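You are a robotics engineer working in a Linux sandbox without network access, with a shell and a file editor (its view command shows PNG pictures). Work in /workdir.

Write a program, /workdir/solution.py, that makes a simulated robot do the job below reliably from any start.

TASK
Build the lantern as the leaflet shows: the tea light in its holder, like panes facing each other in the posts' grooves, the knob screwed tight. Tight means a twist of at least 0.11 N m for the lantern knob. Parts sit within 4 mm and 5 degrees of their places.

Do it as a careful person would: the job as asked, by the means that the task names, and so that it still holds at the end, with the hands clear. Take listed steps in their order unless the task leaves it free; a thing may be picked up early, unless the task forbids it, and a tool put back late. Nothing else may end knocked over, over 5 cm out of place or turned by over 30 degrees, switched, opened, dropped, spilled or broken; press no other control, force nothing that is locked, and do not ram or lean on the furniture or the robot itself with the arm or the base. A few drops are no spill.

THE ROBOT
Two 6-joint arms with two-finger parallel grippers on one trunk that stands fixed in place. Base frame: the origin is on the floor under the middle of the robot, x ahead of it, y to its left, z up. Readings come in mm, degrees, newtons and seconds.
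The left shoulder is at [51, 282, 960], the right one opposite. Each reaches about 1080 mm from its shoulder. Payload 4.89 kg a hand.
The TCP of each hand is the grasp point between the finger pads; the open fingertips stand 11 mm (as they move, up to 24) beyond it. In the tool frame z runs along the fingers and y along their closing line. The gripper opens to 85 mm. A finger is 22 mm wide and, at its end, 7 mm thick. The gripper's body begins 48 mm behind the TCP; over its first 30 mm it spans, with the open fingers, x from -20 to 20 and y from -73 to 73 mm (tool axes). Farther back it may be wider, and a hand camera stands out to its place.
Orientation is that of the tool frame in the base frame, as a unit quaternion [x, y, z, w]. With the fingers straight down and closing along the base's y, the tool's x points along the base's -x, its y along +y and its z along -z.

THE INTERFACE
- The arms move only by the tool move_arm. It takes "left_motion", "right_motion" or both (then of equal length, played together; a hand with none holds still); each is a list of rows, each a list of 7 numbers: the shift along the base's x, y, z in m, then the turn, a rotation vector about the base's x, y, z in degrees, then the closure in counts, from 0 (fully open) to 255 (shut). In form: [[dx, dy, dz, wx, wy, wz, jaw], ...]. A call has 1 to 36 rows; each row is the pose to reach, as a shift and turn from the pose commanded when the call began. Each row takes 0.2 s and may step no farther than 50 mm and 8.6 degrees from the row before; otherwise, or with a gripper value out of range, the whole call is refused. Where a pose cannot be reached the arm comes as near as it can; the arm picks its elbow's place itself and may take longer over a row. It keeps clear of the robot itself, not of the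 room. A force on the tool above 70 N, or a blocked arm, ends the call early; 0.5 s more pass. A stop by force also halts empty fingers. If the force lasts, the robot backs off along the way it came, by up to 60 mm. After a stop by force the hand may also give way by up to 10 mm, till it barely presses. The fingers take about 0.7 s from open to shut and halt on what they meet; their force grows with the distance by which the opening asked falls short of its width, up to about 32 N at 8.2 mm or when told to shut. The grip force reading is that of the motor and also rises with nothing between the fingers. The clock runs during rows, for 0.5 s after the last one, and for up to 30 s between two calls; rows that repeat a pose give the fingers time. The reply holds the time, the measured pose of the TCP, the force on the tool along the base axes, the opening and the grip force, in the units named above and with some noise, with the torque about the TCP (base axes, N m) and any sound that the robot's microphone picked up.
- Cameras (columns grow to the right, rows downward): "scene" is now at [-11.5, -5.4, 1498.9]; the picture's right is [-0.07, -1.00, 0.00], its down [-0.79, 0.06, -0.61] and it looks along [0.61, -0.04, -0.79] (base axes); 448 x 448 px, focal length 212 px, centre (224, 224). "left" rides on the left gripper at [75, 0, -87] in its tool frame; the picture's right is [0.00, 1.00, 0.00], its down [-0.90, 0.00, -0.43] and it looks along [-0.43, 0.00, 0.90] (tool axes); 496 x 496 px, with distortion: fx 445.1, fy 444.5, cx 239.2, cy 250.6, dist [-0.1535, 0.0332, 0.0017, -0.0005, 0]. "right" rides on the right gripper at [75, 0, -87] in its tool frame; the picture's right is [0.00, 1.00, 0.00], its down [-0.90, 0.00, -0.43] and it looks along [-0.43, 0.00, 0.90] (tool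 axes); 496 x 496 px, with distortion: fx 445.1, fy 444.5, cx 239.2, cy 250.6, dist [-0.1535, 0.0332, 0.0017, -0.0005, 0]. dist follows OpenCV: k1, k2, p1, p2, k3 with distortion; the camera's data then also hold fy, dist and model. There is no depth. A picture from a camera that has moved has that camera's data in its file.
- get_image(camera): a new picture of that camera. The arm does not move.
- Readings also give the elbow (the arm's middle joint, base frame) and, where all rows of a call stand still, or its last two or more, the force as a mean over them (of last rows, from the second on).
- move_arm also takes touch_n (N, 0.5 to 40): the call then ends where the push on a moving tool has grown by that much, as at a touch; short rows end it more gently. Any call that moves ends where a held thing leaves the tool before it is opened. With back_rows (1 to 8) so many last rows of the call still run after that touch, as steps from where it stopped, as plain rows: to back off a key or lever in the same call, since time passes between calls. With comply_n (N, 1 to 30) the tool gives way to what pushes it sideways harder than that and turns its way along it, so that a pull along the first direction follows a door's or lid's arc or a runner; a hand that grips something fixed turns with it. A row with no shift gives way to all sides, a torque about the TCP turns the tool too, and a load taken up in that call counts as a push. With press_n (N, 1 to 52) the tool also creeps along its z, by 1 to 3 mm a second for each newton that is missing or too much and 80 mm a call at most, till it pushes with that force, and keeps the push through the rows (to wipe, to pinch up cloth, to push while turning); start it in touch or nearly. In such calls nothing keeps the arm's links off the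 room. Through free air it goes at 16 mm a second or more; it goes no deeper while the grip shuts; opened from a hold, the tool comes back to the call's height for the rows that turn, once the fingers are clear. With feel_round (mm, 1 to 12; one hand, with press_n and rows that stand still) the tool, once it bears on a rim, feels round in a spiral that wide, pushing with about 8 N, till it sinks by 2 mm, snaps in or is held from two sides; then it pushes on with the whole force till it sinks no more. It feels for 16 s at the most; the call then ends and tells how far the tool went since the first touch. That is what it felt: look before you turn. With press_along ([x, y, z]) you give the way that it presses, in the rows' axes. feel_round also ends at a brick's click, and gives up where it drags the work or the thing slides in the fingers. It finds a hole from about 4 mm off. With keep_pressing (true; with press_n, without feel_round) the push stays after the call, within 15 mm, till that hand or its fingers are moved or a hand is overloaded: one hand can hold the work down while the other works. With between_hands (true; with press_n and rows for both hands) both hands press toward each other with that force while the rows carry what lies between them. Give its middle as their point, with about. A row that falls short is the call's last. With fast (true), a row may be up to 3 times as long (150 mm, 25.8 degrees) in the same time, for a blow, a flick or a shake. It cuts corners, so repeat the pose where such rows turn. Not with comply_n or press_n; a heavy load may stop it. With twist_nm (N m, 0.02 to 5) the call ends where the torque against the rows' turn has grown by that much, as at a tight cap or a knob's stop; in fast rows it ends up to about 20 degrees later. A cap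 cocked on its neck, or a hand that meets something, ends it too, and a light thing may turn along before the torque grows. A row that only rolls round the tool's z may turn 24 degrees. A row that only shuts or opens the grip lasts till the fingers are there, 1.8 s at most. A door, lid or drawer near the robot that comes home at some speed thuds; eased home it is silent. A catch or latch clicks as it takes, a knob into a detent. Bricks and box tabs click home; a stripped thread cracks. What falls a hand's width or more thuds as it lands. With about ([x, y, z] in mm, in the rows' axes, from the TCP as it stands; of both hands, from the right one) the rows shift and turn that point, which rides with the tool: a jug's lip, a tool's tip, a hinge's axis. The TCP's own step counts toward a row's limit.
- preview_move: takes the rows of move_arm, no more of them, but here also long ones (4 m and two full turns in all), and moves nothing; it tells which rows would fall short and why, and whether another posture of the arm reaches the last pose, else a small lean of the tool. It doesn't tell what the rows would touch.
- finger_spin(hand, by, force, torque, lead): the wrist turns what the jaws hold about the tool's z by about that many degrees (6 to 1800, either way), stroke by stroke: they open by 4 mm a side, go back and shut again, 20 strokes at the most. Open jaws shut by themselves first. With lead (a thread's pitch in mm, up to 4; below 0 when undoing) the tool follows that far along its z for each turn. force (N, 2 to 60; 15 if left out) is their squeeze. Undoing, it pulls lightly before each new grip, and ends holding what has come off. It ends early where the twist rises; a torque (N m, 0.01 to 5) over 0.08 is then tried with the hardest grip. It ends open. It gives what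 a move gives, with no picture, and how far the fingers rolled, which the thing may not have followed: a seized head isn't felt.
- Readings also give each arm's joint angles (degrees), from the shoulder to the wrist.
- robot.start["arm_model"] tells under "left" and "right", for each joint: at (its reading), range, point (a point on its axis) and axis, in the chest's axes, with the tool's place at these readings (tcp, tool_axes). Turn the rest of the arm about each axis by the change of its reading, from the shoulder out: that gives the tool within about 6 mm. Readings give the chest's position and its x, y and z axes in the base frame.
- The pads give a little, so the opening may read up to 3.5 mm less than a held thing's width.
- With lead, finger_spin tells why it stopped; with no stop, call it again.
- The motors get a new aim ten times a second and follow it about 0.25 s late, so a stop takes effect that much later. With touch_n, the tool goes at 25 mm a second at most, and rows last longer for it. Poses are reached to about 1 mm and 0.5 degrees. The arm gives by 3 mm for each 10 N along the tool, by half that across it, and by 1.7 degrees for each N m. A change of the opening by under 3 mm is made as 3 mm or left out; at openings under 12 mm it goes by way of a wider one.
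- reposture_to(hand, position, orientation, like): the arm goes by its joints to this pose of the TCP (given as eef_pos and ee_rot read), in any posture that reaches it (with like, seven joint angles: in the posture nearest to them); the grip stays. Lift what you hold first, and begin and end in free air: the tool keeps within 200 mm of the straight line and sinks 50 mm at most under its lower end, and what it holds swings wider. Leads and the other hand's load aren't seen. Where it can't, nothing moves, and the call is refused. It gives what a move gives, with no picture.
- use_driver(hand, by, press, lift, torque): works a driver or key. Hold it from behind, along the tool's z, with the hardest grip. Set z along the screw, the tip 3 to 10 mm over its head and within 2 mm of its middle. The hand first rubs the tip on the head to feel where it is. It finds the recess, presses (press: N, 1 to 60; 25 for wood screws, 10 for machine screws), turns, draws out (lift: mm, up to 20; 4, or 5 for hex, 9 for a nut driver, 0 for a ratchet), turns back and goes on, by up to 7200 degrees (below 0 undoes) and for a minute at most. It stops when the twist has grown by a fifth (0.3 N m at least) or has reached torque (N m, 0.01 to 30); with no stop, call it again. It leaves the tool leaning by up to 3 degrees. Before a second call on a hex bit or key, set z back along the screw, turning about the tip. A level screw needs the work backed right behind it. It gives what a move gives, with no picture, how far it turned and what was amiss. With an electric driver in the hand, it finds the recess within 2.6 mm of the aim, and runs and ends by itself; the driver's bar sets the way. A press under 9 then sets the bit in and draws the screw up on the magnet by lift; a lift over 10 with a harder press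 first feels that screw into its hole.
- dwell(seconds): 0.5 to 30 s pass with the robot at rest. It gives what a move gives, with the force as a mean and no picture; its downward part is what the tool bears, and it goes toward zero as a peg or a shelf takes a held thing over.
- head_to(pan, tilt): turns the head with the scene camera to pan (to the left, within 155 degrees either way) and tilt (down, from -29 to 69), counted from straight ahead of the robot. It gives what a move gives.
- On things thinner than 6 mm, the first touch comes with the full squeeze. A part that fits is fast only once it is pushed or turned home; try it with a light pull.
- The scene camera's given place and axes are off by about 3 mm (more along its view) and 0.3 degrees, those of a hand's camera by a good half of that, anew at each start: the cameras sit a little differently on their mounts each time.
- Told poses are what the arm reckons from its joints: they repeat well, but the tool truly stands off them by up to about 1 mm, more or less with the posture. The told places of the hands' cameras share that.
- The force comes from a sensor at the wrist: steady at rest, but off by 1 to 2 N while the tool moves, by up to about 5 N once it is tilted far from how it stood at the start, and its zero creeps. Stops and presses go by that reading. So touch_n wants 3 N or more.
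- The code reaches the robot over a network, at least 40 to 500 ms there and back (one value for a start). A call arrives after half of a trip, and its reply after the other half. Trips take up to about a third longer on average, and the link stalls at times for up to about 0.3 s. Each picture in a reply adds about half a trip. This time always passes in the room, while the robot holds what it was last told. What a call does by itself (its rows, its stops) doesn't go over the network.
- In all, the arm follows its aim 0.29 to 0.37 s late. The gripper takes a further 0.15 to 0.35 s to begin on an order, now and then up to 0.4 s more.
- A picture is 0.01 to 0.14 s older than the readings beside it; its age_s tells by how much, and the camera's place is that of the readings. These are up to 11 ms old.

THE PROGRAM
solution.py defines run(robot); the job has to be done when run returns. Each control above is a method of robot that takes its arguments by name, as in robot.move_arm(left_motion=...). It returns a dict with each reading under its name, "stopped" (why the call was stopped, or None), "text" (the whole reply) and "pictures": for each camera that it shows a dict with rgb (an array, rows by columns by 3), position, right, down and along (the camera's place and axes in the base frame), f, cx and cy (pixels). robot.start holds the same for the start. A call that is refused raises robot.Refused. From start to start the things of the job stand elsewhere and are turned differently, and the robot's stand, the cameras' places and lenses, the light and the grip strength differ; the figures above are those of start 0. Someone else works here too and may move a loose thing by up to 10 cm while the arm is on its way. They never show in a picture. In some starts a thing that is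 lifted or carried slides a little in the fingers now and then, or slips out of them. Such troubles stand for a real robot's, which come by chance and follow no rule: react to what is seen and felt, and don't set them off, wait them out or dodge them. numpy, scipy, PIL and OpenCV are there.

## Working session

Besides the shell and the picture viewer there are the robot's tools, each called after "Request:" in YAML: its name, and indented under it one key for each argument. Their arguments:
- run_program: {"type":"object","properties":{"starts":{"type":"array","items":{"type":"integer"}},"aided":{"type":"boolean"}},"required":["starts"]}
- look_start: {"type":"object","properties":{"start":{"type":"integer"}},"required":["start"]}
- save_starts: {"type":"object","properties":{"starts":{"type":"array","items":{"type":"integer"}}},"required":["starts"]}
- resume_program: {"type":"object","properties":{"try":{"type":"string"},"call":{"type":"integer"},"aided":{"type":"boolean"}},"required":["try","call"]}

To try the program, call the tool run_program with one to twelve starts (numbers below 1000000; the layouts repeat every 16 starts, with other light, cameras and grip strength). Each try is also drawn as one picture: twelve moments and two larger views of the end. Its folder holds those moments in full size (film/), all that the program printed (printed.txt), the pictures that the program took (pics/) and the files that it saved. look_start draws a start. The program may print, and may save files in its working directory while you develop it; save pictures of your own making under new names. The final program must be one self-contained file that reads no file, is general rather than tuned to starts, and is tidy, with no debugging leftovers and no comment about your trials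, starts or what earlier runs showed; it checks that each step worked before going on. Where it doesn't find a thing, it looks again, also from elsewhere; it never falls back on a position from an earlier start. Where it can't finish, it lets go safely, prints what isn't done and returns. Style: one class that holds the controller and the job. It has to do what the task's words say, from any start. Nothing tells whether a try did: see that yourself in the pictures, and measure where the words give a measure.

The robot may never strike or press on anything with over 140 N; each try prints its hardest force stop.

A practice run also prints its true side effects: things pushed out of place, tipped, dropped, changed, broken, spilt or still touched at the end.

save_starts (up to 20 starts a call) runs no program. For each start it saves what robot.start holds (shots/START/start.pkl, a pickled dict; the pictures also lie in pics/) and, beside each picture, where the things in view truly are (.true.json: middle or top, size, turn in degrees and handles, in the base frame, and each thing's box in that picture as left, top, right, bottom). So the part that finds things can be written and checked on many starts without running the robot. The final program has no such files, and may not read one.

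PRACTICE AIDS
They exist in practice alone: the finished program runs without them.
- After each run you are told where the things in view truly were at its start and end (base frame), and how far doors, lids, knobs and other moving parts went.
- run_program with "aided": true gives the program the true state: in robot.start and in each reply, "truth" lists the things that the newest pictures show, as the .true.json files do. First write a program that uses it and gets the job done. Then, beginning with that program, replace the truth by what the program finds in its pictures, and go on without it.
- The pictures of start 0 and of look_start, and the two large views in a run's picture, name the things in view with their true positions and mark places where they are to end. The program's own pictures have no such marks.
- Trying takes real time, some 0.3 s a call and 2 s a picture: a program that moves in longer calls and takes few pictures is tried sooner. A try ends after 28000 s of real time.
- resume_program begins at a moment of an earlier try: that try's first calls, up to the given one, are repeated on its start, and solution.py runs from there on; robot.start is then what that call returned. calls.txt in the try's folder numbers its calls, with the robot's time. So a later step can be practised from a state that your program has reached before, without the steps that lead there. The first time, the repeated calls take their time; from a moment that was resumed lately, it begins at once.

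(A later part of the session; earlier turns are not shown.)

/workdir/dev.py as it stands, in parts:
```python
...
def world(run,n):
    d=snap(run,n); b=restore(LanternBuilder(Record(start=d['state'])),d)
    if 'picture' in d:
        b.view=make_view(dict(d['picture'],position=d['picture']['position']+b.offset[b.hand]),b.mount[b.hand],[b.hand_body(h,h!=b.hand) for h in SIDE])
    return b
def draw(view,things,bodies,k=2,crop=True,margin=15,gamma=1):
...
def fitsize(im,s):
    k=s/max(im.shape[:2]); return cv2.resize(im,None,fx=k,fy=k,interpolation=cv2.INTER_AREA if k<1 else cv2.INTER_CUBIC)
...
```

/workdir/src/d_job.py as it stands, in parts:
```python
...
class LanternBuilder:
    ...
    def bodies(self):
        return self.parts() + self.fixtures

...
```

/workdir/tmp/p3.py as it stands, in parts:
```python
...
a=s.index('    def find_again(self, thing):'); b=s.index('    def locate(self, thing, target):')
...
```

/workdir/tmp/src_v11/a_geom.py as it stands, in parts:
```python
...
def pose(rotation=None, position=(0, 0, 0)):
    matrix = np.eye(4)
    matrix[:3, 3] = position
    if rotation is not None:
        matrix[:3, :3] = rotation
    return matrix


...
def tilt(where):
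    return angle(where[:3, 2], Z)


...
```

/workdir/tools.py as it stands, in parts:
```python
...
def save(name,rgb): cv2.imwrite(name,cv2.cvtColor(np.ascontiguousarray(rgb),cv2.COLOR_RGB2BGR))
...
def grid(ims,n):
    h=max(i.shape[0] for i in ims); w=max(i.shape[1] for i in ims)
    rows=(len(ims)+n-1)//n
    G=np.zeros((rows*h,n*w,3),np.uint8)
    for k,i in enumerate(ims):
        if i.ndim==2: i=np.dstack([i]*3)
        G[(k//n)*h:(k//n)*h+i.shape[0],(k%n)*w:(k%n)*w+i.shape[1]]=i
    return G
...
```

```bash
cd /workdir; for s in 176 177 178 179 180 181 182 183 184 185; do echo "=== $s"; grep -E "DROPPED|FOUND|HOOK|hooked|OFFER|handed|RESULT.*pane|MISHAP|!!" runs/045_start$s/log.txt | grep -v "(test)" | cut -c1-190 | grep -v "A touch\|touch" ; done 2>&1 | head -300
```

```text
=== 176
   !! 232 None ['heard: thud']
[442] c234 v88 DROPPED blue pane row 4 of 10 [754.6   49.38 937.84   0.     0.    90.07]
[453] c241 v90 FOUND blue pane [729.94  31.96 783.16  66.1   19.38  -8.28] moved [ -37.23   57.36 -155.19]
[453] c241 v90 HOOK blue pane right 17 dir [ 0.63 -0.3  -0.72] at [-29.2   0.   52.5] slant -30
[488] c250 v91 hooked gap 2.8 [1.4, -1.2, -0.1]
[488] c250 v91 OFFER 35 [ 689.78   24.   1045.44 -180.    -60.     90.  ] 117.0
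[531] c266 v96 handed left 2.8 [2.4, 1.4, 1.9]
[569] c287 v104 RESULT ok blue pane
   !! 298 None ['heard: thud']
[592] c300 v107 DROPPED red pane row 7 of 27 [804.4   58.35 937.74   1.26  -3.24 106.15]
[604] c307 v109 FOUND red pane [ 730.58   84.46  789.21   89.04   -2.49 -154.94] moved [ -63.55   47.71 -148.29]
[604] c307 v109 HOOK red pane left 51 dir [ 0.18 -0.48 -0.86] at [-12.    0.   93.2] slant -58
[643] c315 v110 hooked gap 2.8 [1.7, 0.9, 1.1]
[727] c366 v129 RESULT ok red pane
[755] c381 v132 DROPPED red pane row 2 of 25 [764.46 234.18 904.28   0.     0.    89.98]
[767] c388 v134 FOUND red pane [764.76 234.53 768.93   3.1   -0.01  89.91] moved [   2.07   14.33 -169.49]
[825] c417 v145 RESULT ok red pane
   !! 428 None ['heard: thud']
[851] c430 v148 DROPPED blue pane row 5 of 15 [795.86 168.07 937.84   0.     0.    89.95]
[863] c437 v150 FOUND blue pane [785.25 151.78 797.71 106.05   0.13 -90.24] moved [  18.63   50.67 -139.41]
[863] c437 v150 HOOK blue pane right 92 dir [ 0.24  0.53 -0.81] at [38.7 -0.  52.5] slant -58
[898] c444 v151 hooked gap 29.7 [2.9, -0.7, -2.1]
[898] c444 v151 MISHAP RuntimeError: the fingers met something on their way to the blue pane 29.7 [731.1, 107.0, 814.2]
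[910] c451 v153 FOUND blue pane [784.75 153.49 796.35 104.81  -0.57 -90.02] moved [-1.1   1.07 -0.84]
[910] c451 v153 HOOK blue pane left 87 dir [ 0.2   0.64 -0.75] at [38.7 -0.  52.5] slant -50
[950] c461 v154 hooked gap 3.1 [0.5, 1.1, -0.4]
[950] c461 v154 OFFER 10 [ 689.78  124.37 1050.19  180.    -60.    -90.  ] 117.0
[985] c477 v159 handed right 2.8 [2.3, 0.7, -1.4]
[1024] c501 v167 RESULT ok blue pane
=== 177
   !! 229 None ['heard: thud']
[464] c231 v88 DROPPED blue pane row 2 of 20 [855.15  -5.34 904.19   0.     0.    89.97]
[477] c238 v90 FOUND blue pane [853.6   -6.21 787.03  86.68  -0.06 -90.46] moved [   3.26   18.09 -150.98]
[477] c238 v90 HOOK blue pane left 45 dir [-0.04 -0.77 -0.64] at [-29.2  -0.   52.5] slant -40
[518] c247 v91 hooked gap 2.7 [1.0, 0.0, 0.8]
[518] c247 v91 OFFER 9 [ 700.     15.33 1045.28 -180.    -60.    -90.  ] 117.0
[552] c262 v96 handed right 2.7 [0.8, 1.3, 0.6]
[592] c283 v104 RESULT ok blue pane
   !! 296 None ['heard: thud']
[623] c298 v107 DROPPED blue pane row 12 of 31 [873.96  48.7  937.55   1.92 -10.55 120.35]
[634] c305 v109 FOUND blue pane [ 802.92  147.21  790.76  102.78   -8.46 -146.33] moved [ -61.18  119.76 -148.22]
[634] c305 v109 HOOK blue pane left 67 dir [ 0.53  0.15 -0.83] at [38.7 -0.  52.5] slant -50
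[664] c313 v110 hooked gap 3.3 [-0.3, 0.9, -1.1]
[664] c313 v110 OFFER 14 [ 700.     23.55 1050.03  180.    -60.    -90.  ] 117.0
[703] c329 v115 handed right 2.7 [1.1, 0.7, 0.4]
[744] c351 v123 RESULT ok blue pane
   !! 364 None ['heard: thud']
[774] c366 v126 DROPPED red pane row 3 of 14 [863.85 130.61 937.68   0.     0.    89.88]
[788] c374 v128 FOUND red pane [742.1  -81.24 802.56 107.86  -0.48  91.49] moved [-101.41 -138.33 -136.6 ]
[788] c374 v128 HOOK red pane left 22 dir [ 0.67  0.02 -0.74] at [-12.    0.   15.8] slant -30
[820] c383 v129 hooked gap 2.7 [-0.1, 0.8, -0.8]
[820] c383 v129 OFFER 42 [ 669.65   21.82 1030.68   60.     90.      0.  ] 117.0
[858] c401 v134 handed right 2.7 [3.1, 0.2, -1.3]
[900] c423 v142 RESULT ok red pane
[936] c439 v145 DROPPED red pane row 4 of 5 [863.83  -0.43 818.63   0.     0.    90.18]
[954] c448 v148 MISHAP RuntimeError: the red pane is not where it was 26.1 [862.7, -5.5, 1010.1]
[965] c454 v150 FOUND red pane [857.27  -0.78 786.81  86.78   0.29 -89.06] moved [ -4.84  -2.64 -33.26]
[965] c454 v150 HOOK red pane left 36 dir [-0.02 -0.76 -0.65] at [-29.2  -0.   52.5] slant -40
[1000] c463 v151 hooked gap 2.7 [0.4, -1.7, 1.0]
[1000] c463 v151 OFFER 27 [ 700.     15.33 1045.28 -180.    -60.    -90.  ] 117.0
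[1041] c480 v156 handed right 2.7 [0.1, 1.6, 0.8]
[1084] c504 v164 RESULT ok red pane
=== 178
   !! 60 stopped in row 5 (right hand): the held thing left the tool; the commanded pose is now the measured one []
[142] c60 v22 MISHAP RuntimeError: a part slipped out of the fingers 27.2 [713.8, -235.2, 830.2]
[152] c67 v24 FOUND holder [ 713.91 -235.62  768.53   -0.54   -1.06    0.01] moved [ -0.34  -0.41 -34.  ]
   !! 253 None ['heard: thud']
[438] c255 v93 DROPPED blue pane row 2 of 10 [805.23  95.16 903.96   0.     0.    89.83]
[450] c262 v95 FOUND blue pane [763.34  91.29 787.76  90.17  -0.08  92.03] moved [ -44.2    36.51 -149.64]
[450] c262 v95 HOOK blue pane right 58 dir [ 0.53  0.02 -0.85] at [ 0.  -0.  11.8] slant -58
[484] c271 v96 hooked gap 2.9 [1.0, 1.7, -0.3]
[484] c271 v96 OFFER 79 [ 667.65   13.84 1018.52  -60.     90.      0.  ] 117.0
[518] c289 v101 handed left 3.2 [-0.5, 0.5, -0.1]
[558] c311 v109 RESULT ok blue pane
   !! 322 None ['heard: thud']
[580] c324 v112 DROPPED red pane row 10 of 28 [837.4   31.38 937.33   1.66  -7.18 116.9 ]
[590] c331 v114 FOUND red pane [962.41 -33.01 772.05  76.51  -4.32 -75.19] moved [ 134.51  -43.77 -165.78]
[590] c331 v114 HOOK red pane left 75 dir [-0.04 -0.62 -0.78] at [-36.2   0.   88.5] slant -58
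[606] c334 v115 hooked gap 30.1 [0.6, 0.1, 0.3]
[606] c334 v115 MISHAP RuntimeError: the red pane is not where it was 30.1 [874.0, 18.8, 842.5]
[616] c341 v117 FOUND red pane [909.08  -3.99 769.28  90.26  -0.36  17.73] moved [-53.33  29.03  -2.76]
[616] c341 v117 RESULT FAIL red pane no finger gets under the red pane [909.08  -3.99 769.28  90.26  -0.36  17.73]
   !! 352 None ['heard: thud']
[647] c354 v120 DROPPED red pane row 11 of 26 [797.43 128.82 937.48   0.38  -2.73 124.23]
[657] c361 v122 FOUND red pane [ 757.76  117.82  780.77   84.17  -15.6  -159.15] moved [ -36.04   15.4  -156.6 ]
[657] c361 v122 HOOK red pane left 82 dir [ 0.14 -0.81 -0.56] at [-24.    0.   98.7] slant -30
[690] c369 v123 hooked gap 3.2 [0.9, -0.3, -1.1]
   !! 401 stopped in row 22 (left hand): the held thing left the tool; the commanded pose is now the measured one ['heard: thud']
[740] c401 v134 MISHAP RuntimeError: a part slipped out of the fingers 0.0 [781.8, -8.7, 1036.4]
[749] c408 v136 FOUND red pane [781.42  -4.23 767.75  20.96  -0.07   0.4 ] moved [  -0.54    4.38 -169.07]
[749] c408 v136 HOOK red pane right 0 dir [-0.    0.36 -0.93] at [-0.   0.  89.2] slant 0
[788] c417 v137 hooked gap 2.9 [0.1, 0.9, -1.5]
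[815] c436 v145 RESULT ok red pane
   !! 449 None ['heard: thud']
[842] c451 v148 DROPPED blue pane row 3 of 15 [873.39 234.07 937.52   0.     0.    89.98]
[853] c458 v150 FOUND blue pane [859.14 228.35 786.78  89.53  -0.06 -88.88] moved [  14.84   60.86 -150.43]
[853] c458 v150 HOOK blue pane left 59 dir [ 0.52  0.01 -0.85] at [ 0.   0.  93.2] slant -58
[887] c466 v151 hooked gap 2.9 [0.1, -0.4, -0.4]
[952] c514 v170 RESULT ok blue pane
=== 179
[483] c259 v99 DROPPED blue pane row 9 of 11 [ 780.48 -150.56  938.19    0.      0.     90.19]
[494] c270 v104 MISHAP RuntimeError: the blue pane is not where it was 25.9 [773.9, -148.9, 1037.6]
[499] c277 v108 MISHAP RuntimeError: the blue pane is not where it was 25.9 [774.5, -141.9, 1075.9]
[599] c295 v116 FOUND blue pane [847.44 197.77 780.83   1.18 -18.04  68.92] moved [  72.29  339.68 -157.74]
[599] c295 v116 HOOK blue pane left 3 dir [ 0.09  0.3  -0.95] at [-0.   0.  89.2] slant 0
[619] c300 v117 hooked gap 30.3 [0.7, -1.0, 0.6]
[619] c300 v117 MISHAP RuntimeError: the blue pane is not where it was 30.3 [822.3, 154.2, 930.8]
[690] c326 v128 RESULT FAIL blue pane the blue pane is lost [847.44 197.77 780.83   1.18 -18.04  68.92]
   !! 338 None ['heard: thud']
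[723] c340 v131 DROPPED red pane row 11 of 20 [770.9  -88.43 938.11  -0.13   4.09  41.86]
[733] c347 v133 FOUND red pane [764.41 -32.91 787.53  90.13   0.37 144.74] moved [   5.89   88.53 -150.5 ]
[733] c347 v133 HOOK red pane right 93 dir [ 0.44 -0.31 -0.84] at [36.2 -0.  16.5] slant -58
[770] c355 v134 hooked gap 3.0 [-0.6, 2.3, -0.9]
[770] c355 v134 OFFER 38 [ 655.54  -41.27 1018.11  180.     60.   -120.  ] 117.0
[809] c371 v139 handed left 3.0 [0.5, -0.2, 0.3]
[984] c502 v184 RESULT ok red pane
   !! 515 None ['heard: thud']
[1014] c517 v187 DROPPED red pane row 10 of 26 [751.25  92.85 938.17   0.52  -2.59 120.11]
[1024] c524 v189 FOUND red pane [655.69 106.69 790.28  89.97   0.41 175.13] moved [ -91.42   40.51 -148.14]
[1024] c524 v189 HOOK red pane left 38 dir [-0.07 -0.86 -0.5 ] at [ 0.   0.  89.2] slant -30
[1058] c533 v190 hooked gap 3.0 [0.2, 1.6, -1.5]
[1136] c581 v209 RESULT ok red pane
[1161] c594 v212 DROPPED blue pane row 1 of 15 [825.14 183.43 871.4    0.     0.    89.96]
[1173] c601 v214 FOUND blue pane [825.79 184.78 769.31   2.94   0.07  89.87] moved [   0.65    1.21 -168.46]
[1231] c631 v225 RESULT ok blue pane
=== 180
   !! 229 None ['heard: thud']
[482] c231 v88 DROPPED blue pane row 6 of 11 [722.69  99.45 938.67   0.     0.    90.06]
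[495] c238 v90 FOUND blue pane [727.69 118.78 784.72  94.16  -9.29  71.18] moved [   0.13   86.5  -153.84]
[495] c238 v90 HOOK blue pane left 76 dir [-0.18 -0.35 -0.92] at [38.7 -0.  76.5] slant -58
[528] c246 v91 hooked gap 2.7 [0.1, -0.3, -2.9]
[528] c246 v91 OFFER 11 [ 640.3   192.3  1071.81 -180.     60.     90.  ] 117.0
[565] c262 v96 handed right 2.7 [0.0, 1.2, -0.2]
[606] c283 v104 RESULT ok blue pane
[640] c299 v107 DROPPED red pane row 1 of 18 [715.82 334.51 871.69   0.     0.    89.98]
[653] c306 v109 FOUND red pane [716.7  334.25 769.68  -3.73   0.01  90.16] moved [   1.72   -0.71 -169.39]
[712] c334 v120 RESULT ok red pane
   !! 345 None ['heard: thud']
[739] c347 v123 DROPPED red pane row 7 of 24 [755.9  146.93 938.67   0.     0.   108.97]
[752] c354 v125 FOUND red pane [743.39 146.96 793.17 100.    -0.83 -71.06] moved [  -2.93   25.86 -144.99]
[752] c354 v125 HOOK red pane left 45 dir [-0.47 -0.17 -0.87] at [24.  -0.  15.8] slant -50
[789] c362 v126 hooked gap 2.7 [0.5, -2.7, -4.0]
[789] c362 v126 OFFER 20 [640.3  210.7  995.67  90.   -90.     0.  ] 117.0
[812] c371 v129 handed left 2.7 [3.3, -0.8, -0.6]
[812] c371 v129 MISHAP RuntimeError: the red pane is not where it was 2.7 [639.0, 210.5, 995.4]
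[849] c384 v131 FOUND red pane [640.78 169.75 769.67  -2.99  -0.19  89.84] moved [ -0.36 -37.12 -99.34]
[896] c408 v140 MISHAP RuntimeError: the red pane is not well in the fingers 2.7 [693.4, -50.5, 1016.3]
[936] c423 v144 FOUND red pane [639.05 227.78 812.84  16.18 -89.97  73.66] moved [ 0.45 60.65 57.44]
[936] c423 v144 HOOK red pane right 2 dir [-0. -0. -1.] at [29.2 -0.  52.5] slant 0
[970] c431 v145 hooked gap 2.7 [0.8, 0.4, -0.3]
[970] c431 v145 OFFER 9 [ 663.34  110.1  1046.27  180.    -60.    120.  ] 117.0
[1004] c447 v150 handed left 2.7 [0.2, 1.0, 0.0]
[1050] c471 v158 RESULT ok red pane
[1081] c485 v161 DROPPED blue pane row 12 of 15 [645.14  33.32 938.67   0.     0.    89.55]
[1096] c494 v165 FOUND blue pane [692.01  63.5  793.86  -4.19   0.01 179.86] moved [62.69 63.51 -0.85]
[1096] c494 v165 RESULT FAIL blue pane no finger gets under the blue pane [692.01  63.5  793.86  -4.19   0.01 179.86]
=== 181
[473] c240 v88 DROPPED blue pane row 1 of 11 [715.48 100.21 870.7    0.     0.    89.75]
[486] c247 v90 FOUND blue pane [715.5   97.89 768.92   3.27   0.21  89.64] moved [   0.09   -1.74 -168.55]
[544] c276 v101 RESULT ok blue pane
   !! 289 None ['heard: thud']
[576] c291 v104 DROPPED red pane row 6 of 24 [760.69  60.26 937.65   0.     0.   104.09]
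[588] c298 v106 FOUND red pane [755.51  61.69 786.35  89.75  -0.49 -80.11] moved [   4.68   27.9  -151.79]
[588] c298 v106 HOOK red pane left 64 dir [ 0.11 -0.64 -0.76] at [-33.2  -0.   64.5] slant -50
[622] c306 v107 hooked gap 2.9 [-0.5, 1.5, -4.5]
[622] c306 v107 OFFER 6 [ 662.63  107.62 1057.64 -180.    -60.   -120.  ] 117.0
[655] c321 v112 handed right 2.9 [0.7, -1.0, 1.1]
[693] c341 v120 RESULT ok red pane
   !! 354 None ['heard: thud']
[724] c356 v123 DROPPED red pane row 8 of 25 [707.42 164.   937.65   0.     0.   112.44]
[736] c363 v125 FOUND red pane [ 661.32  199.59  784.55   89.97  -19.68 -161.59] moved [ -41.91   64.27 -153.64]
[736] c363 v125 HOOK red pane left 26 dir [ 0.61  0.2  -0.76] at [29.2  0.  76.5] slant -30
[770] c372 v126 hooked gap 2.9 [-0.6, -0.8, 0.4]
[867] c424 v145 RESULT ok red pane
   !! 435 None ['heard: thud']
[895] c437 v148 DROPPED blue pane row 10 of 15 [674.21   0.23 937.65   0.     0.    89.95]
[907] c444 v150 FOUND blue pane [ 648.66   55.61  782.5    89.86  -19.42 -179.85] moved [   2.88  122.16 -154.76]
[907] c444 v150 RESULT FAIL blue pane no finger gets under the blue pane [ 648.66   55.61  782.5    89.86  -19.42 -179.85]
=== 182
[528] c237 v88 DROPPED blue pane row 2 of 10 [805.78  95.12 904.69   0.     0.    89.68]
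[542] c244 v90 FOUND blue pane [805.25  92.24 788.02  87.08  -0.02 -90.48] moved [  -2.91   37.47 -150.32]
[542] c244 v90 HOOK blue pane left 45 dir [-0.04 -0.77 -0.64] at [-29.2   0.   52.5] slant -40
[584] c253 v91 hooked gap 2.9 [-0.6, -0.9, -1.6]
[584] c253 v91 OFFER 17 [ 700.    115.66 1045.83 -180.    -60.    -90.  ] 117.0
[623] c268 v96 handed right 2.9 [0.0, 0.4, -0.8]
[670] c292 v104 RESULT ok blue pane
   !! 305 None ['heard: thud']
[704] c307 v107 DROPPED red pane row 2 of 28 [874.73  97.1  904.83   0.     0.    89.94]
[718] c314 v109 FOUND red pane [875.37  95.3  778.56   2.07  11.91  89.87] moved [   5.71    5.88 -159.62]
[798] c347 v120 RESULT ok red pane
   !! 359 None ['heard: thud']
[832] c361 v123 DROPPED red pane row 9 of 26 [802.92 155.83 938.24   0.6   -2.32 115.77]
[844] c368 v125 FOUND red pane [ 793.86  165.17  786.2    93.68   12.67 -163.68] moved [  -4.78   35.86 -151.98]
[844] c368 v125 HOOK red pane right 88 dir [ 0.    0.62 -0.79] at [12.   0.   6.3] slant -50
[875] c375 v126 hooked gap 30.0 [-0.1, -0.4, -0.6]
[875] c375 v126 MISHAP RuntimeError: the fingers met something on their way to the red pane 30.0 [780.8, 160.3, 817.8]
[916] c392 v133 FOUND red pane [ 793.86  164.07  788.05   98.09   13.99 -164.62] moved [-0.26 -2.72  2.41]
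[916] c392 v133 HOOK red pane right 74 dir [-0.    0.69 -0.72] at [12.  -0.   6.3] slant -40
   !! 397 stopped in row 12 (right hand): the arm was blocked (forearm on something outside); the commanded pose is now the measured one []
[938] c397 v134 hooked gap 30.0 [-0.1, -0.6, -1.1]
[938] c397 v134 MISHAP RuntimeError: the fingers met something on their way to the red pane 30.0 [783.0, 139.7, 830.8]
[966] c410 v139 FOUND red pane [766.74 273.27 774.25  94.89 -12.41  16.47] moved [-27.44 106.39 -11.75]
[966] c410 v139 RESULT FAIL red pane no finger gets under the red pane [766.74 273.27 774.25  94.89 -12.41  16.47]
[1002] c424 v142 DROPPED blue pane row 1 of 15 [875.33 234.39 871.39   0.     0.    90.01]
[1016] c431 v144 FOUND blue pane [876.21 233.92 769.24  -1.83   0.06  90.1 ] moved [   1.39   -0.3  -167.97]
[1080] c459 v155 RESULT ok blue pane
=== 183
   !! 266 None ['heard: thud']
[559] c268 v99 DROPPED red pane row 3 of 11 [874.09 199.23 937.79   0.     0.    89.92]
[573] c275 v101 FOUND red pane [866.34 205.06 824.44 -54.3   74.73  36.61] moved [   7.09   71.82 -113.14]
[573] c275 v101 HOOK red pane left 3 dir [ 0.21  0.16 -0.96] at [-29.2   0.   52.5] slant 0
[607] c283 v102 hooked gap 2.7 [0.7, -1.3, -1.2]
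[607] c283 v102 OFFER 33 [ 700.    196.07 1045.39  180.    -60.    -90.  ] 117.0
[650] c299 v107 handed right 2.7 [0.4, -0.5, 0.8]
[693] c322 v115 RESULT ok red pane
   !! 336 None ['heard: thud']
[730] c338 v118 DROPPED blue pane row 3 of 18 [874.04 335.62 937.79   0.     0.    89.92]
[823] c363 v129 FOUND blue pane [814.26 260.98 832.31  73.25 -89.09  16.57] moved [ -45.28  -31.06 -105.01]
[823] c363 v129 HOOK blue pane left 48 dir [ 0.76 -0.01 -0.65] at [29.2  0.  52.5] slant -50
[858] c372 v130 hooked gap 2.7 [2.7, -0.6, -0.9]
[858] c372 v130 OFFER 24 [ 700.    196.07 1045.39  180.     60.     90.  ] 117.0
[874] c376 v132 handed left 2.7 [2.1, 2.3, -0.7]
[874] c376 v132 MISHAP RuntimeError: the blue pane is not well in the fingers 2.7 [700.7, 196.3, 1046.0]
[913] c388 v134 FOUND blue pane [700.15  43.29 811.16  -0.34  73.68  89.84] moved [   0.14 -132.75   28.92]
[913] c388 v134 HOOK blue pane left 2 dir [ 0.   -0.96 -0.28] at [-0.   0.  89.2] slant 0
[943] c397 v135 hooked gap 2.7 [2.2, 2.3, -1.0]
[1032] c444 v154 RESULT ok blue pane
[1044] c449 v156 MISHAP RuntimeError: the blue pane is not where it was 25.8 [814.4, 208.9, 908.3]
[1122] c473 v167 RESULT FAIL blue pane the blue pane is lost [813.62 205.72 768.81   0.6   -0.14  90.04]
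   !! 484 None ['heard: thud']
[1154] c486 v170 DROPPED red pane row 4 of 14 [803.15 306.09 937.79   0.     0.    87.52]
[1168] c493 v172 FOUND red pane [801.45 313.64 786.44  86.74  -0.08 -93.51] moved [  16.75   83.41 -151.09]
[1168] c493 v172 HOOK red pane left 41 dir [-0.08 -0.86 -0.5 ] at [-29.2   0.   88.5] slant -30
[1204] c502 v173 hooked gap 2.7 [1.7, 2.6, -1.0]
[1296] c548 v192 RESULT ok red pane
=== 184
[147] c54 v20 MISHAP RuntimeError: the holder is not where it was 57.9 [696.9, -101.5, 861.0]
[156] c60 v22 FOUND holder [ 705.77 -154.36  769.32   -0.81   -1.12    0.01] moved [  8.8  -52.88  -0.04]
   !! 278 None ['heard: thud']
[570] c280 v104 DROPPED blue pane row 9 of 22 [840.09 -47.54 937.97   0.79   5.58  57.99]
[582] c287 v106 FOUND blue pane [828.03 -19.81 769.91  52.35  -0.44  17.01] moved [  -9.06   56.83 -167.61]
[582] c287 v106 HOOK blue pane right 23 dir [-0.1   0.37 -0.92] at [-24.   -0.   89.2] slant -30
[615] c295 v107 hooked gap 2.7 [0.2, 0.3, -0.3]
[648] c316 v115 RESULT ok blue pane
   !! 329 None ['heard: thud']
[681] c331 v118 DROPPED blue pane row 12 of 29 [875.37  89.07 938.27   1.23  -8.28 123.33]
[692] c338 v120 FOUND blue pane [ 828.46  108.3   776.2    75.51   -8.49 -119.29] moved [ -38.14   43.27 -162.23]
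[692] c338 v120 HOOK blue pane left 56 dir [ 0.45 -0.39 -0.81] at [36.   0.  89.2] slant -40
[724] c346 v121 hooked gap 2.7 [-0.1, 0.6, -2.5]
[818] c395 v140 RESULT ok blue pane
   !! 407 None ['heard: thud']
[849] c409 v143 DROPPED red pane row 7 of 14 [827.68  35.65 938.32  -0.     0.    89.84]
[861] c416 v145 FOUND red pane [845.6   28.43 769.89  72.22  -1.18 -92.45] moved [  36.2    66.21 -168.63]
[861] c416 v145 HOOK red pane left 82 dir [-0.23 -0.77 -0.6 ] at [-38.7  -0.   52.5] slant -40
[899] c424 v146 hooked gap 3.3 [-1.6, 0.7, -1.9]
[899] c424 v146 OFFER 10 [ 700.     74.56 1050.67 -180.    -60.    -90.  ] 117.0
[935] c439 v151 handed right 2.7 [-0.7, -0.7, 1.2]
[978] c463 v159 RESULT ok red pane
[1010] c478 v162 DROPPED red pane row 1 of 5 [925.53  49.28 849.32   0.     0.    89.89]
[1026] c488 v166 FOUND red pane [927.35  49.92 768.12  -1.34   0.19  89.97] moved [58.47  1.59 -1.22]
[1141] c548 v188 RESULT ok red pane
=== 185
   !! 234 None ['heard: thud']
[442] c236 v88 DROPPED red pane row 2 of 11 [776.4  150.63 904.33   0.     0.    89.93]
[453] c243 v90 FOUND red pane [ 776.8   149.9   873.82 -179.82   -0.01  -90.09] moved [  8.18  32.43 -64.  ]
[453] c243 v90 HOOK red pane left 3 dir [ 0. -0. -1.] at [ 0.   0.  15.8] slant 0
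[481] c251 v91 hooked gap 2.8 [-0.6, 0.5, -0.3]
[481] c251 v91 OFFER 22 [ 641.65  182.05 1018.9    90.    -90.      0.  ] 117.0
[503] c260 v94 handed left 2.8 [4.3, 1.6, -0.2]
[503] c260 v94 MISHAP RuntimeError: the red pane is not where it was 2.8 [641.5, 181.1, 1019.5]
[539] c273 v96 FOUND red pane [622.87  76.98 791.16  90.03  -0.07 179.29] moved [-19.21 -97.59 -53.65]
[539] c273 v96 HOOK red pane left 42 dir [-0.01 -0.77 -0.64] at [-24.    0.   89.2] slant -40
[572] c281 v97 hooked gap 2.8 [2.7, 0.3, 0.4]
[683] c366 v125 MISHAP RuntimeError: the red pane would not go in 2.8 [778.3, 126.3, 906.2]
[802] c451 v156 RESULT ok red pane
   !! 462 None ['heard: thud']
[823] c464 v159 DROPPED blue pane row 4 of 22 [717.58 141.17 937.9    0.     0.    94.73]
[834] c471 v161 FOUND blue pane [715.78 140.97 788.23  87.19  -0.48 -85.49] moved [   2.31   16.42 -149.55]
[834] c471 v161 HOOK blue pane left 35 dir [ 0.04 -0.87 -0.49] at [-29.2   0.   52.5] slant -30
[872] c479 v162 hooked gap 2.8 [3.3, 0.4, 0.1]
[872] c479 v162 OFFER 6 [ 664.68  161.25 1045.5  -180.    -60.   -120.  ] 117.0
[902] c494 v167 handed right 2.8 [-0.9, 0.4, -0.6]
[938] c515 v175 RESULT ok blue pane
   !! 528 None ['heard: thud']
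[967] c530 v178 DROPPED blue pane row 10 of 27 [751.61 167.48 937.9    0.     0.   118.53]
[978] c537 v180 FOUND blue pane [742.7  162.12 797.3  102.04  -8.18 -58.59] moved [   0.59   29.03 -139.98]
[978] c537 v180 HOOK blue pane left 83 dir [-0.33 -0.35 -0.87] at [36.  -0.   6.3] slant -50
[1016] c545 v181 hooked gap 3.2 [0.0, 0.7, -0.2]
[1016] c545 v181 OFFER 21 [641.65 191.55 982.9   90.   -90.     0.  ] 117.0
[1036] c554 v184 handed left 2.8 [4.2, 1.4, -0.8]
[1036] c554 v184 MISHAP RuntimeError: the blue pane is not where it was 2.8 [643.5, 191.0, 982.2]
[1069] c567 v186 FOUND blue pane [678.81 177.55 782.4   90.94 -14.25  -0.65] moved [ 37.2    2.06 -95.24]
[1069] c567 v186 RESULT FAIL blue pane no finger gets under the blue pane [678.81 177.55 782.4   90.94 -14.25  -0.65]
   !! 578 None ['heard: thud']
[1104] c580 v189 DROPPED red pane row 9 of 14 [661.31  62.67 937.9    0.     0.    89.51]
[1167] c591 v193 FOUND red pane [556.2   43.78 796.53  89.98  36.08  92.79] moved [ -85.09   54.48 -141.35]
[1167] c591 v193 HOOK red pane right 20 dir [-0.03  0.63 -0.78] at [-29.2  -0.   16.5] slant -15
[1206] c601 v194 hooked gap 2.8 [0.2, 0.6, -2.3]
[1206] c601 v194 OFFER 9 [ 609.61   65.86 1014.32 -180.     60.   -120.  ] 117.0
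```

```bash
cd /workdir && cat mv.py; sed -n '/c362 v126 hooked/,/c423 v144 FOUND/p' runs/045_start180/log.txt | cut -c1-200; echo; sed -n '/c251 v91 hooked/,/c273 v96 FOUND/p' runs/045_start185/log.txt | cut -c1-200;  echo; sed -n '/c545 v181 hooked/,/c567 v186 FOUND/p' runs/045_start185/log.txt | cut -c1-200; tail -12 runs/045_start185/log.txt | cut -c1-200; echo; sed -n '/c372 v130 hooked/,/c388 v134 FOUND/p' runs/045_start183/log.txt | cut -c1-200; grep -h -A5 OFFER runs/045_start1*/log.txt | grep sight | cut -c1-120
```

```text
import sys,glob,pickle,numpy as np
from tools import *
r=sorted(glob.glob(f'/workdir/runs/{sys.argv[1]}*'))[-1]; ims=[]
for f in sorted(glob.glob(r+'/v*.pkl'))[int(sys.argv[2]) if len(sys.argv)>2 else 0:][:12]:
    d=pickle.load(open(f,'rb')); im=np.ascontiguousarray(d['picture']['rgb'][::-1,::-1]); im=cv2.resize(im,(400,400),interpolation=cv2.INTER_AREA)
    cv2.putText(im,f[-8:-4]+d['hand'][0],(150,20),0,.6,(255,0,0),2); ims.append(im)
save('/workdir/tmp/mv.png',grid(ims,4))
[789] c362 v126 hooked gap 2.7 [0.5, -2.7, -4.0]
[789] c362 v126 == mark offer362 real 1532
[789] c362 v126 OFFER 20 [640.3  210.7  995.67  90.   -90.     0.  ] 117.0
[800] c367 v128 grip 0.98 [ 1.31 -0.23 -4.41 -0.22  0.49 -0.02] off [-0.09 -0.05 -0.1 ] at [   8.37  135.62  250.64   49.84   89.43 -130.7 ]
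[809] c370 v129 sight red pane 0.0 [0. 0. 0. 0. 0. 0.]
[812] c371 v129 handed left 2.7 [3.3, -0.8, -0.6]
[812] c371 v129 MISHAP RuntimeError: the red pane is not where it was 2.7 [639.0, 210.5, 995.4]
[812] c371 v129 == mark mishap371 real 1591
[849] c384 v131 FOUND red pane [640.78 169.75 769.67  -2.99  -0.19  89.84] moved [ -0.36 -37.12 -99.34]
[849] c384 v131 placed red pane 0.63 [-29.45 134.94  -0.03  -2.99  -0.19  -0.13]
[849] c384 v131 == mark take384 real 1663
[849] c384 v131 plan red pane right 4 [ 635.6   169.44  868.73 -177.01    0.19  -90.16] [680.41 -50.72 793.67   0.     0.    -0.15]
[863] c388 v132 sight red pane 0.74 [-2.22 -2.14  0.08  3.93  0.04  0.02]
[865] c390 v133 sight red pane 0.8 [ 0.17 -0.16  0.   -0.03 -0.01  0.08]
[871] c393 v134 sight red pane 0.74 [-1.39 -1.95  0.02  0.8   0.05  0.3 ]
[875] c395 v134 gap 2.7 21.5 [638.5, 168.1, 904.5]
[883] c399 v136 grip 0.66 [10.31 -0.63  6.09 -0.53 -1.53  0.32] off [ 0.74  0.41 -0.28] at [ -7.55   0.79 139.26   0.3   -1.42   0.18]
[886] c402 v138 grip 0.75 [-0.48 -0.05 15.44  0.34 -0.23 -0.23] off [ 0.3   0.34 -0.37] at [  1.07   0.02 114.15  -0.49  -0.5    0.54]
[896] c406 v138 tap from [ -0.11   0.19 121.44] to [  1.32   0.43 100.56] [0.5, 0.7, -0.3]
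[896] c408 v140 grip None [-0. -0.  0.  0.  0.  0.] off [-0.03  0.23 -0.19] at [  1.29   0.66 100.37   0.08  -0.39   0.53]
[896] c408 v140 MISHAP RuntimeError: the red pane is not well in the fingers 2.7 [693.4, -50.5, 1016.3]
[896] c408 v140 == mark mishap408 real 1747
[911] c414 v142 grip None [-0. -0.  0.  0.  0.  0.] off [ 0. -0. -0.] at [-0.53 -0.27 50.05 -0.22  0.26 -0.17]
[936] c423 v144 FOUND red pane [639.05 227.78 812.84  16.18 -89.97  73.66] moved [ 0.45 60.65 57.44]

[481] c251 v91 hooked gap 2.8 [-0.6, 0.5, -0.3]
[481] c251 v91 == mark offer251 real 934
[481] c251 v91 OFFER 22 [ 641.65  182.05 1018.9    90.    -90.      0.  ] 117.0
[492] c256 v93 grip 0.89 [ 0.68 -0.57 -0.45 -0.19  0.21 -0.14] off [-0.82 -0.26  0.02] at [  23.1   135.99  250.81   22.71   89.77 -157.44]
[501] c259 v94 sight red pane 0.0 [0. 0. 0. 0. 0. 0.]
[503] c260 v94 handed left 2.8 [4.3, 1.6, -0.2]
[503] c260 v94 MISHAP RuntimeError: the red pane is not where it was 2.8 [641.5, 181.1, 1019.5]
[503] c260 v94 == mark mishap260 real 983
[539] c273 v96 FOUND red pane [622.87  76.98 791.16  90.03  -0.07 179.29] moved [-19.21 -97.59 -53.65]

[1016] c545 v181 hooked gap 3.2 [0.0, 0.7, -0.2]
[1016] c545 v181 == mark offer545 real 2199
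[1016] c545 v181 OFFER 21 [641.65 191.55 982.9   90.   -90.     0.  ] 117.0
[1026] c550 v183 grip 0.86 [-3.66 -0.47  1.79 -0.08  4.95  0.07] off [-0.11  0.11 -0.42] at [-110.54  135.61  246.18   -1.73   84.82  178.2 ]
[1034] c553 v184 sight blue pane 0.0 [0. 0. 0. 0. 0. 0.]
[1036] c554 v184 handed left 2.8 [4.2, 1.4, -0.8]
[1036] c554 v184 MISHAP RuntimeError: the blue pane is not where it was 2.8 [643.5, 191.0, 982.2]
[1036] c554 v184 == mark mishap554 real 2240
[1069] c567 v186 FOUND blue pane [678.81 177.55 782.4   90.94 -14.25  -0.65] moved [ 37.2    2.06 -95.24]
[1231] c609 v197 sight red pane 0.96 [-0.65  0.96 -0.04  0.12 -0.06 -0.21]
[1232] c611 v198 sight red pane 0.96 [ 0.14  0.22 -0.06 -0.15 -0.13  0.01]
[1238] c614 v199 sight red pane 0.96 [ 0.78  0.2  -0.08 -0.27 -0.27 -0.04]
[1243] c617 v199 handed left 2.8 [0.8, 0.5, 0.3]
[1259] c624 v201 grip 0.9 [-0.82  0.75 -0.25 -0.09  0.38  0.08] off [-0.41 -0.24 -0.65] at [ -0.3    0.63 144.05   0.01   0.3    0.26]
[1262] c627 v203 grip 0.88 [-0.29  0.31  0.06 -0.15 -0.03 -0.05] off [-0.11  0.05  0.04] at [ -1.55   0.82 128.43   0.08   0.34   0.31]
[1278] c633 v203 tap from [ -0.27   0.35 120.43] to [0.27 0.41 0.24] [-0.3, 0.7, 1.0]
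[1278] c635 v205 grip 0.93 [ 0.02  0.11 -0.05  0.09  0.1  -0.2 ] off [ 0.29 -0.03 -0.44] at [-0.56  0.52 -0.16  0.07  0.36  0.51]
[1282] c639 v207 placed red pane 0.93 [-0.42  0.19  0.24  0.17  0.26  0.3 ]
[1282] c639 v207 RESULT ok red pane
[1282] c639 v207 == mark set_panes real 2738
[1282] c639 v207 == mark end real 2738

[858] c372 v130 hooked gap 2.7 [2.7, -0.6, -0.9]
[858] c372 v130 == mark offer372 real 1716
[858] c372 v130 OFFER 24 [ 700.    196.07 1045.39  180.     60.     90.  ] 117.0
[874] c376 v132 grip None [ 0.  0.  0. -0.  0. -0.] off [ 0.16  0.1  -0.29] at [-157.82  175.4   204.09    0.17  -29.98   -0.1 ]
[874] c376 v132 handed left 2.7 [2.1, 2.3, -0.7]
[874] c376 v132 MISHAP RuntimeError: the blue pane is not well in the fingers 2.7 [700.7, 196.3, 1046.0]
[874] c376 v132 == mark mishap376 real 1761
[913] c388 v134 FOUND blue pane [700.15  43.29 811.16  -0.34  73.68  89.84] moved [   0.14 -132.75   28.92]
[518] c258 v94 sight blue pane 0.98 [0.64 0.27 0.04 0.11 0.04 0.48]
[520] c260 v95 sight blue pane 1.0 [ 0.15  0.39 -0.24 -0.28 -0.41 -0.48]
[526] c263 v96 sight blue pane 0.99 [-0.51 -1.01  0.15  0.2   0.37 -0.02]
[973] c469 v157 sight blue pane 0.99 [ 0.96  0.81 -0.04  0.17  0.06 -1.95]
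[974] c471 v158 sight blue pane 1.0 [ 0.43 -0.86 -0.1  -0.21  0.11  0.03]
[980] c474 v159 sight blue pane 0.92 [-1.64  0.18 -0.19  0.9   0.51  0.34]
[539] c254 v94 sight blue pane 1.0 [-0.28 -0.53  0.04  0.13  0.03 -0.28]
[541] c256 v95 sight blue pane 0.98 [ 0.24 -0.03 -0.14  0.09 -0.2   0.13]
[547] c259 v96 sight blue pane 0.99 [-0.81  0.53  0.02 -0.49 -0.01  0.09]
[690] c321 v113 sight blue pane 0.99 [-0.31 -4.6  -0.14  0.    0.26 -1.74]
[691] c323 v114 sight blue pane 0.91 [-0.06 -0.9   0.05 -0.01 -0.11  0.08]
[698] c326 v115 sight blue pane 0.91 [-1.19 -0.32 -0.17  0.81  0.48  0.39]
[841] c392 v132 sight red pane 0.93 [ -2.26   2.54   0.23 -25.03  -0.22 -25.47]
[843] c394 v133 sight red pane 0.99 [ 1.57 -3.25 -0.41 27.53 -0.27 27.79]
[853] c398 v134 sight red pane 1.0 [  0.48   0.13   0.53 -40.3    0.39 -40.16]
[1027] c471 v154 sight red pane 0.92 [ 0.55 -0.13 -0.29  0.58 -0.41  0.06]
[1028] c473 v155 sight red pane 0.92 [ 1.86  0.5   0.17  0.91  0.41 -0.11]
[1036] c477 v156 sight red pane 0.95 [0.28 0.31 0.13 0.09 0.3  0.04]
[504] c280 v99 sight blue pane 0.98 [ -0.51  -0.21  -0.35  20.26  -0.2  -20.08]
[505] c282 v100 sight blue pane 1.0 [  0.21  -0.06   0.07 -17.17  -0.01  17.05]
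[514] c286 v101 sight blue pane 1.0 [ -0.02  -0.18   0.2  -19.88   0.19  19.88]
[796] c363 v137 sight red pane 0.93 [ 0.14  0.49 -0.13 -0.19  0.22  0.12]
[798] c365 v138 sight red pane 0.95 [ 0.31  0.41 -0.03  0.09  0.12 -0.07]
[804] c368 v139 sight red pane 1.0 [-0.5  -0.17  0.04 -0.12 -0.1   0.1 ]
[551] c254 v94 sight blue pane 1.0 [ 0.12 -0.65 -0.02 -0.03  0.08  0.28]
[553] c256 v95 sight blue pane 1.0 [ 0.38 -0.47 -0.13 -0.02  0.21 -0.07]
[560] c259 v96 sight blue pane 0.99 [-0.2   1.35  0.19  0.17 -0.43 -0.04]
[809] c370 v129 sight red pane 0.0 [0. 0. 0. 0. 0. 0.]
[989] c439 v148 sight red pane 0.96 [ 0.09 -0.03 -0.09  0.05  0.06  0.29]
[991] c441 v149 sight red pane 0.98 [-0.26  0.34 -0.17  0.08  0.21 -0.26]
[998] c444 v150 sight red pane 0.99 [-0.06 -0.14  0.14 -0.12 -0.31 -0.04]
[641] c313 v110 sight red pane 0.88 [ 0.12  0.51  0.09 -0.06  0.13 -0.13]
[643] c315 v111 sight red pane 0.99 [ 0.05  0.03  0.17 -0.01  0.34 -0.06]
[650] c318 v112 sight red pane 0.97 [-0.18 -0.53 -0.13  0.23 -0.25  0.24]
[607] c260 v94 sight blue pane 0.97 [-1.18 -0.97  0.06 -0.18  0.08 -0.07]
[609] c262 v95 sight blue pane 1.0 [-0.12 -0.09 -0.07  0.   -0.13  0.  ]
[617] c265 v96 sight blue pane 0.99 [ 0.83  0.28 -0.04  0.17 -0.08 -0.13]
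[635] c291 v105 sight red pane 0.81 [-0.96 -2.44 -0.17 -0.1  -0.28  0.44]
[637] c293 v106 sight red pane 1.0 [ 0.14 -0.3  -0.16 -0.38 -0.21 -0.73]
[644] c296 v107 sight red pane 0.94 [ 0.66  1.72  0.28  0.21  0.62 -0.03]
[921] c431 v149 sight red pane 0.99 [-0.19  1.01  0.05 -0.02  0.11  0.63]
[923] c433 v150 sight red pane 0.89 [ 0.2   1.22  0.06 -0.04  0.16 -0.2 ]
[930] c436 v151 sight red pane 0.97 [-0.17  1.04  0.4  -0.17  0.79 -0.03]
[501] c259 v94 sight red pane 0.0 [0. 0. 0. 0. 0. 0.]
[890] c486 v165 sight blue pane 0.97 [ 2.69  2.31  0.02 -0.03  0.04 -0.33]
[891] c488 v166 sight blue pane 0.96 [-0.13 -0.79  0.1  -0.1   0.16 -0.05]
[897] c491 v167 sight blue pane 0.98 [-0.28 -0.4  -0.08  0.03 -0.22  0.21]
[1034] c553 v184 sight blue pane 0.0 [0. 0. 0. 0. 0. 0.]
[1231] c609 v197 sight red pane 0.96 [-0.65  0.96 -0.04  0.12 -0.06 -0.21]
[1232] c611 v198 sight red pane 0.96 [ 0.14  0.22 -0.06 -0.15 -0.13  0.01]
[1238] c614 v199 sight red pane 0.96 [ 0.78  0.2  -0.08 -0.27 -0.27 -0.04]
```

```bash
cd /workdir && cat dev.py | head -80; cat rs.sh; cat r.sh
```

```text
from tools import *
import time, glob
for f in ('a_geom','b_vision','c_plan','d_job','z_dev'): exec(compile(open(f'/workdir/src/{f}.py').read(),f,'exec'))
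def rundir(run): return sorted(glob.glob(f'/workdir/runs/{run}*'))[-1]
def hands_of(r,own):
    out=[]
    for h in ('left','right'):
        t,R=toolpose(r,h); g=gripper(round(r[h+'_finger_gap']))
        out.append(Record(pose=pose(R,t),solids=g.fingers if h==own else g.solids))
    return out
def xview(run,n,own,mount=np.eye(4)):
    p,r,_=xp(run,n); return make_view(p,mount,hands_of(r,own))
def snap(run,n): return pickle.load(open(f'{rundir(run)}/'+(f'v{n:03d}.pkl' if isinstance(n,int) else n+'.pkl'),'rb'))
def world(run,n):
    d=snap(run,n); b=restore(LanternBuilder(Record(start=d['state'])),d)
    if 'picture' in d:
        b.view=make_view(dict(d['picture'],position=d['picture']['position']+b.offset[b.hand]),b.mount[b.hand],[b.hand_body(h,h!=b.hand) for h in SIDE])
    return b
def draw(view,things,bodies,k=2,crop=True,margin=15,gamma=1):
    im=up((255*(view.image/255)**gamma).astype(np.uint8),k); allp=[]
    for t in things:
        f=edges_in_view(view,t,bodies,3)
        if not f: continue
        m,w=nearest_edges(f,1.0); px=project(view,f.points)[0]; allp.append(px)
        for (u,v),a,b in zip(px,m,w):
            cv2.circle(im,(int(((u+.5)*k-.5)*16),int(((v+.5)*k-.5)*16)),12,(0,255,0) if abs(a)<1.2 and b>.2 else (255,0,255),-1,cv2.LINE_AA,4)
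    if crop and allp:
        a=np.vstack(allp); lo=np.maximum(a.min(0)-margin,0).astype(int)*k; hi=(a.max(0)+margin).astype(int)*k
        im=im[lo[1]:hi[1],lo[0]:hi[0]]
    return np.ascontiguousarray(im[::-1,::-1])
def fitsize(im,s):
    k=s/max(im.shape[:2]); return cv2.resize(im,None,fx=k,fy=k,interpolation=cv2.INTER_AREA if k<1 else cv2.INTER_CUBIC)
def show(T): return np.r_[T[:3,3],Rotation.from_matrix(T[:3,:3]).as_euler('xyz',degrees=True)].round(2)
def sheet(run,ns,size=280,cols=4,marks=False,out='tmp/a.png'):
    ims=[]
    for n in ns:
        b=world(run,n)
        im=fitsize(draw(b.view,b.parts() if marks else [],b.bodies(),k=2,crop=False),size)
        cv2.putText(im,str(n),(3,14),0,.5,(255,255,0),1); ims.append(im)
    save(out,grid(ims,cols))
from scipy.optimize import minimize
def fitdims(views,make,x0,T,bodies=()):
    def cost(x):
        t=Record(shape=Record(edges=np.vstack(make(x)[0]),barrels=make(x)[1]),solids=T.solids,pose=T.pose)
        s=[]
        for v in views:
            f=edges_in_view(v,t,list(bodies),1)
            if f: s.append(np.sqrt(f.contrast[:,2]))
        return -np.concatenate(s).mean()
    x0=np.array(x0,float)
    r=minimize(cost,x0,method='Nelder-Mead',options=dict(initial_simplex=np.vstack([x0,x0+np.eye(len(x0))*.5]),xatol=.02,fatol=1e-3))
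    return r.x.round(2),round(r.fun,2)
def wrap(d): return (d+180)%360-180
#!/bin/bash
echo "[\"$1\", $2]" > /workdir/tmp/resume.json
python3 -c "
import pickle; print('call', pickle.load(open('/workdir/runs/$1/v%03d.pkl' % $2,'rb'))['count'])"
#!/bin/bash
cd /workdir; PYTHONPATH=/workdir:$PYTHONPATH python3 "$@"
```

```bash
cd /workdir && cat > tmp/q60.py <<'EOF'
from dev import *
ims=[]
for run,ns in (('045_start180',(127,128,129,130)),('045_start185',(92,93,94,184)),('045_start183',(130,131,132,133)),('045_start182',(125,126,133,134))):
    for n in ns:
        b=world(run,n)
        panes=[t for t in b.kit if 'pane' in t.kind and not t.placed and (t.pose[2,3]>850 or tilt(t.pose)>20)]
        im=fitsize(draw(b.view,panes,b.bodies(),k=2,crop=False),370)
        cv2.putText(im,run[-3:]+' '+str(n)+b.hand[0],(3,14),0,.5,(255,255,0),1); ims.append(im)
save('tmp/a.png',grid(ims,4))
EOF
./r.sh tmp/q60.py
```

```text
(no output)
```

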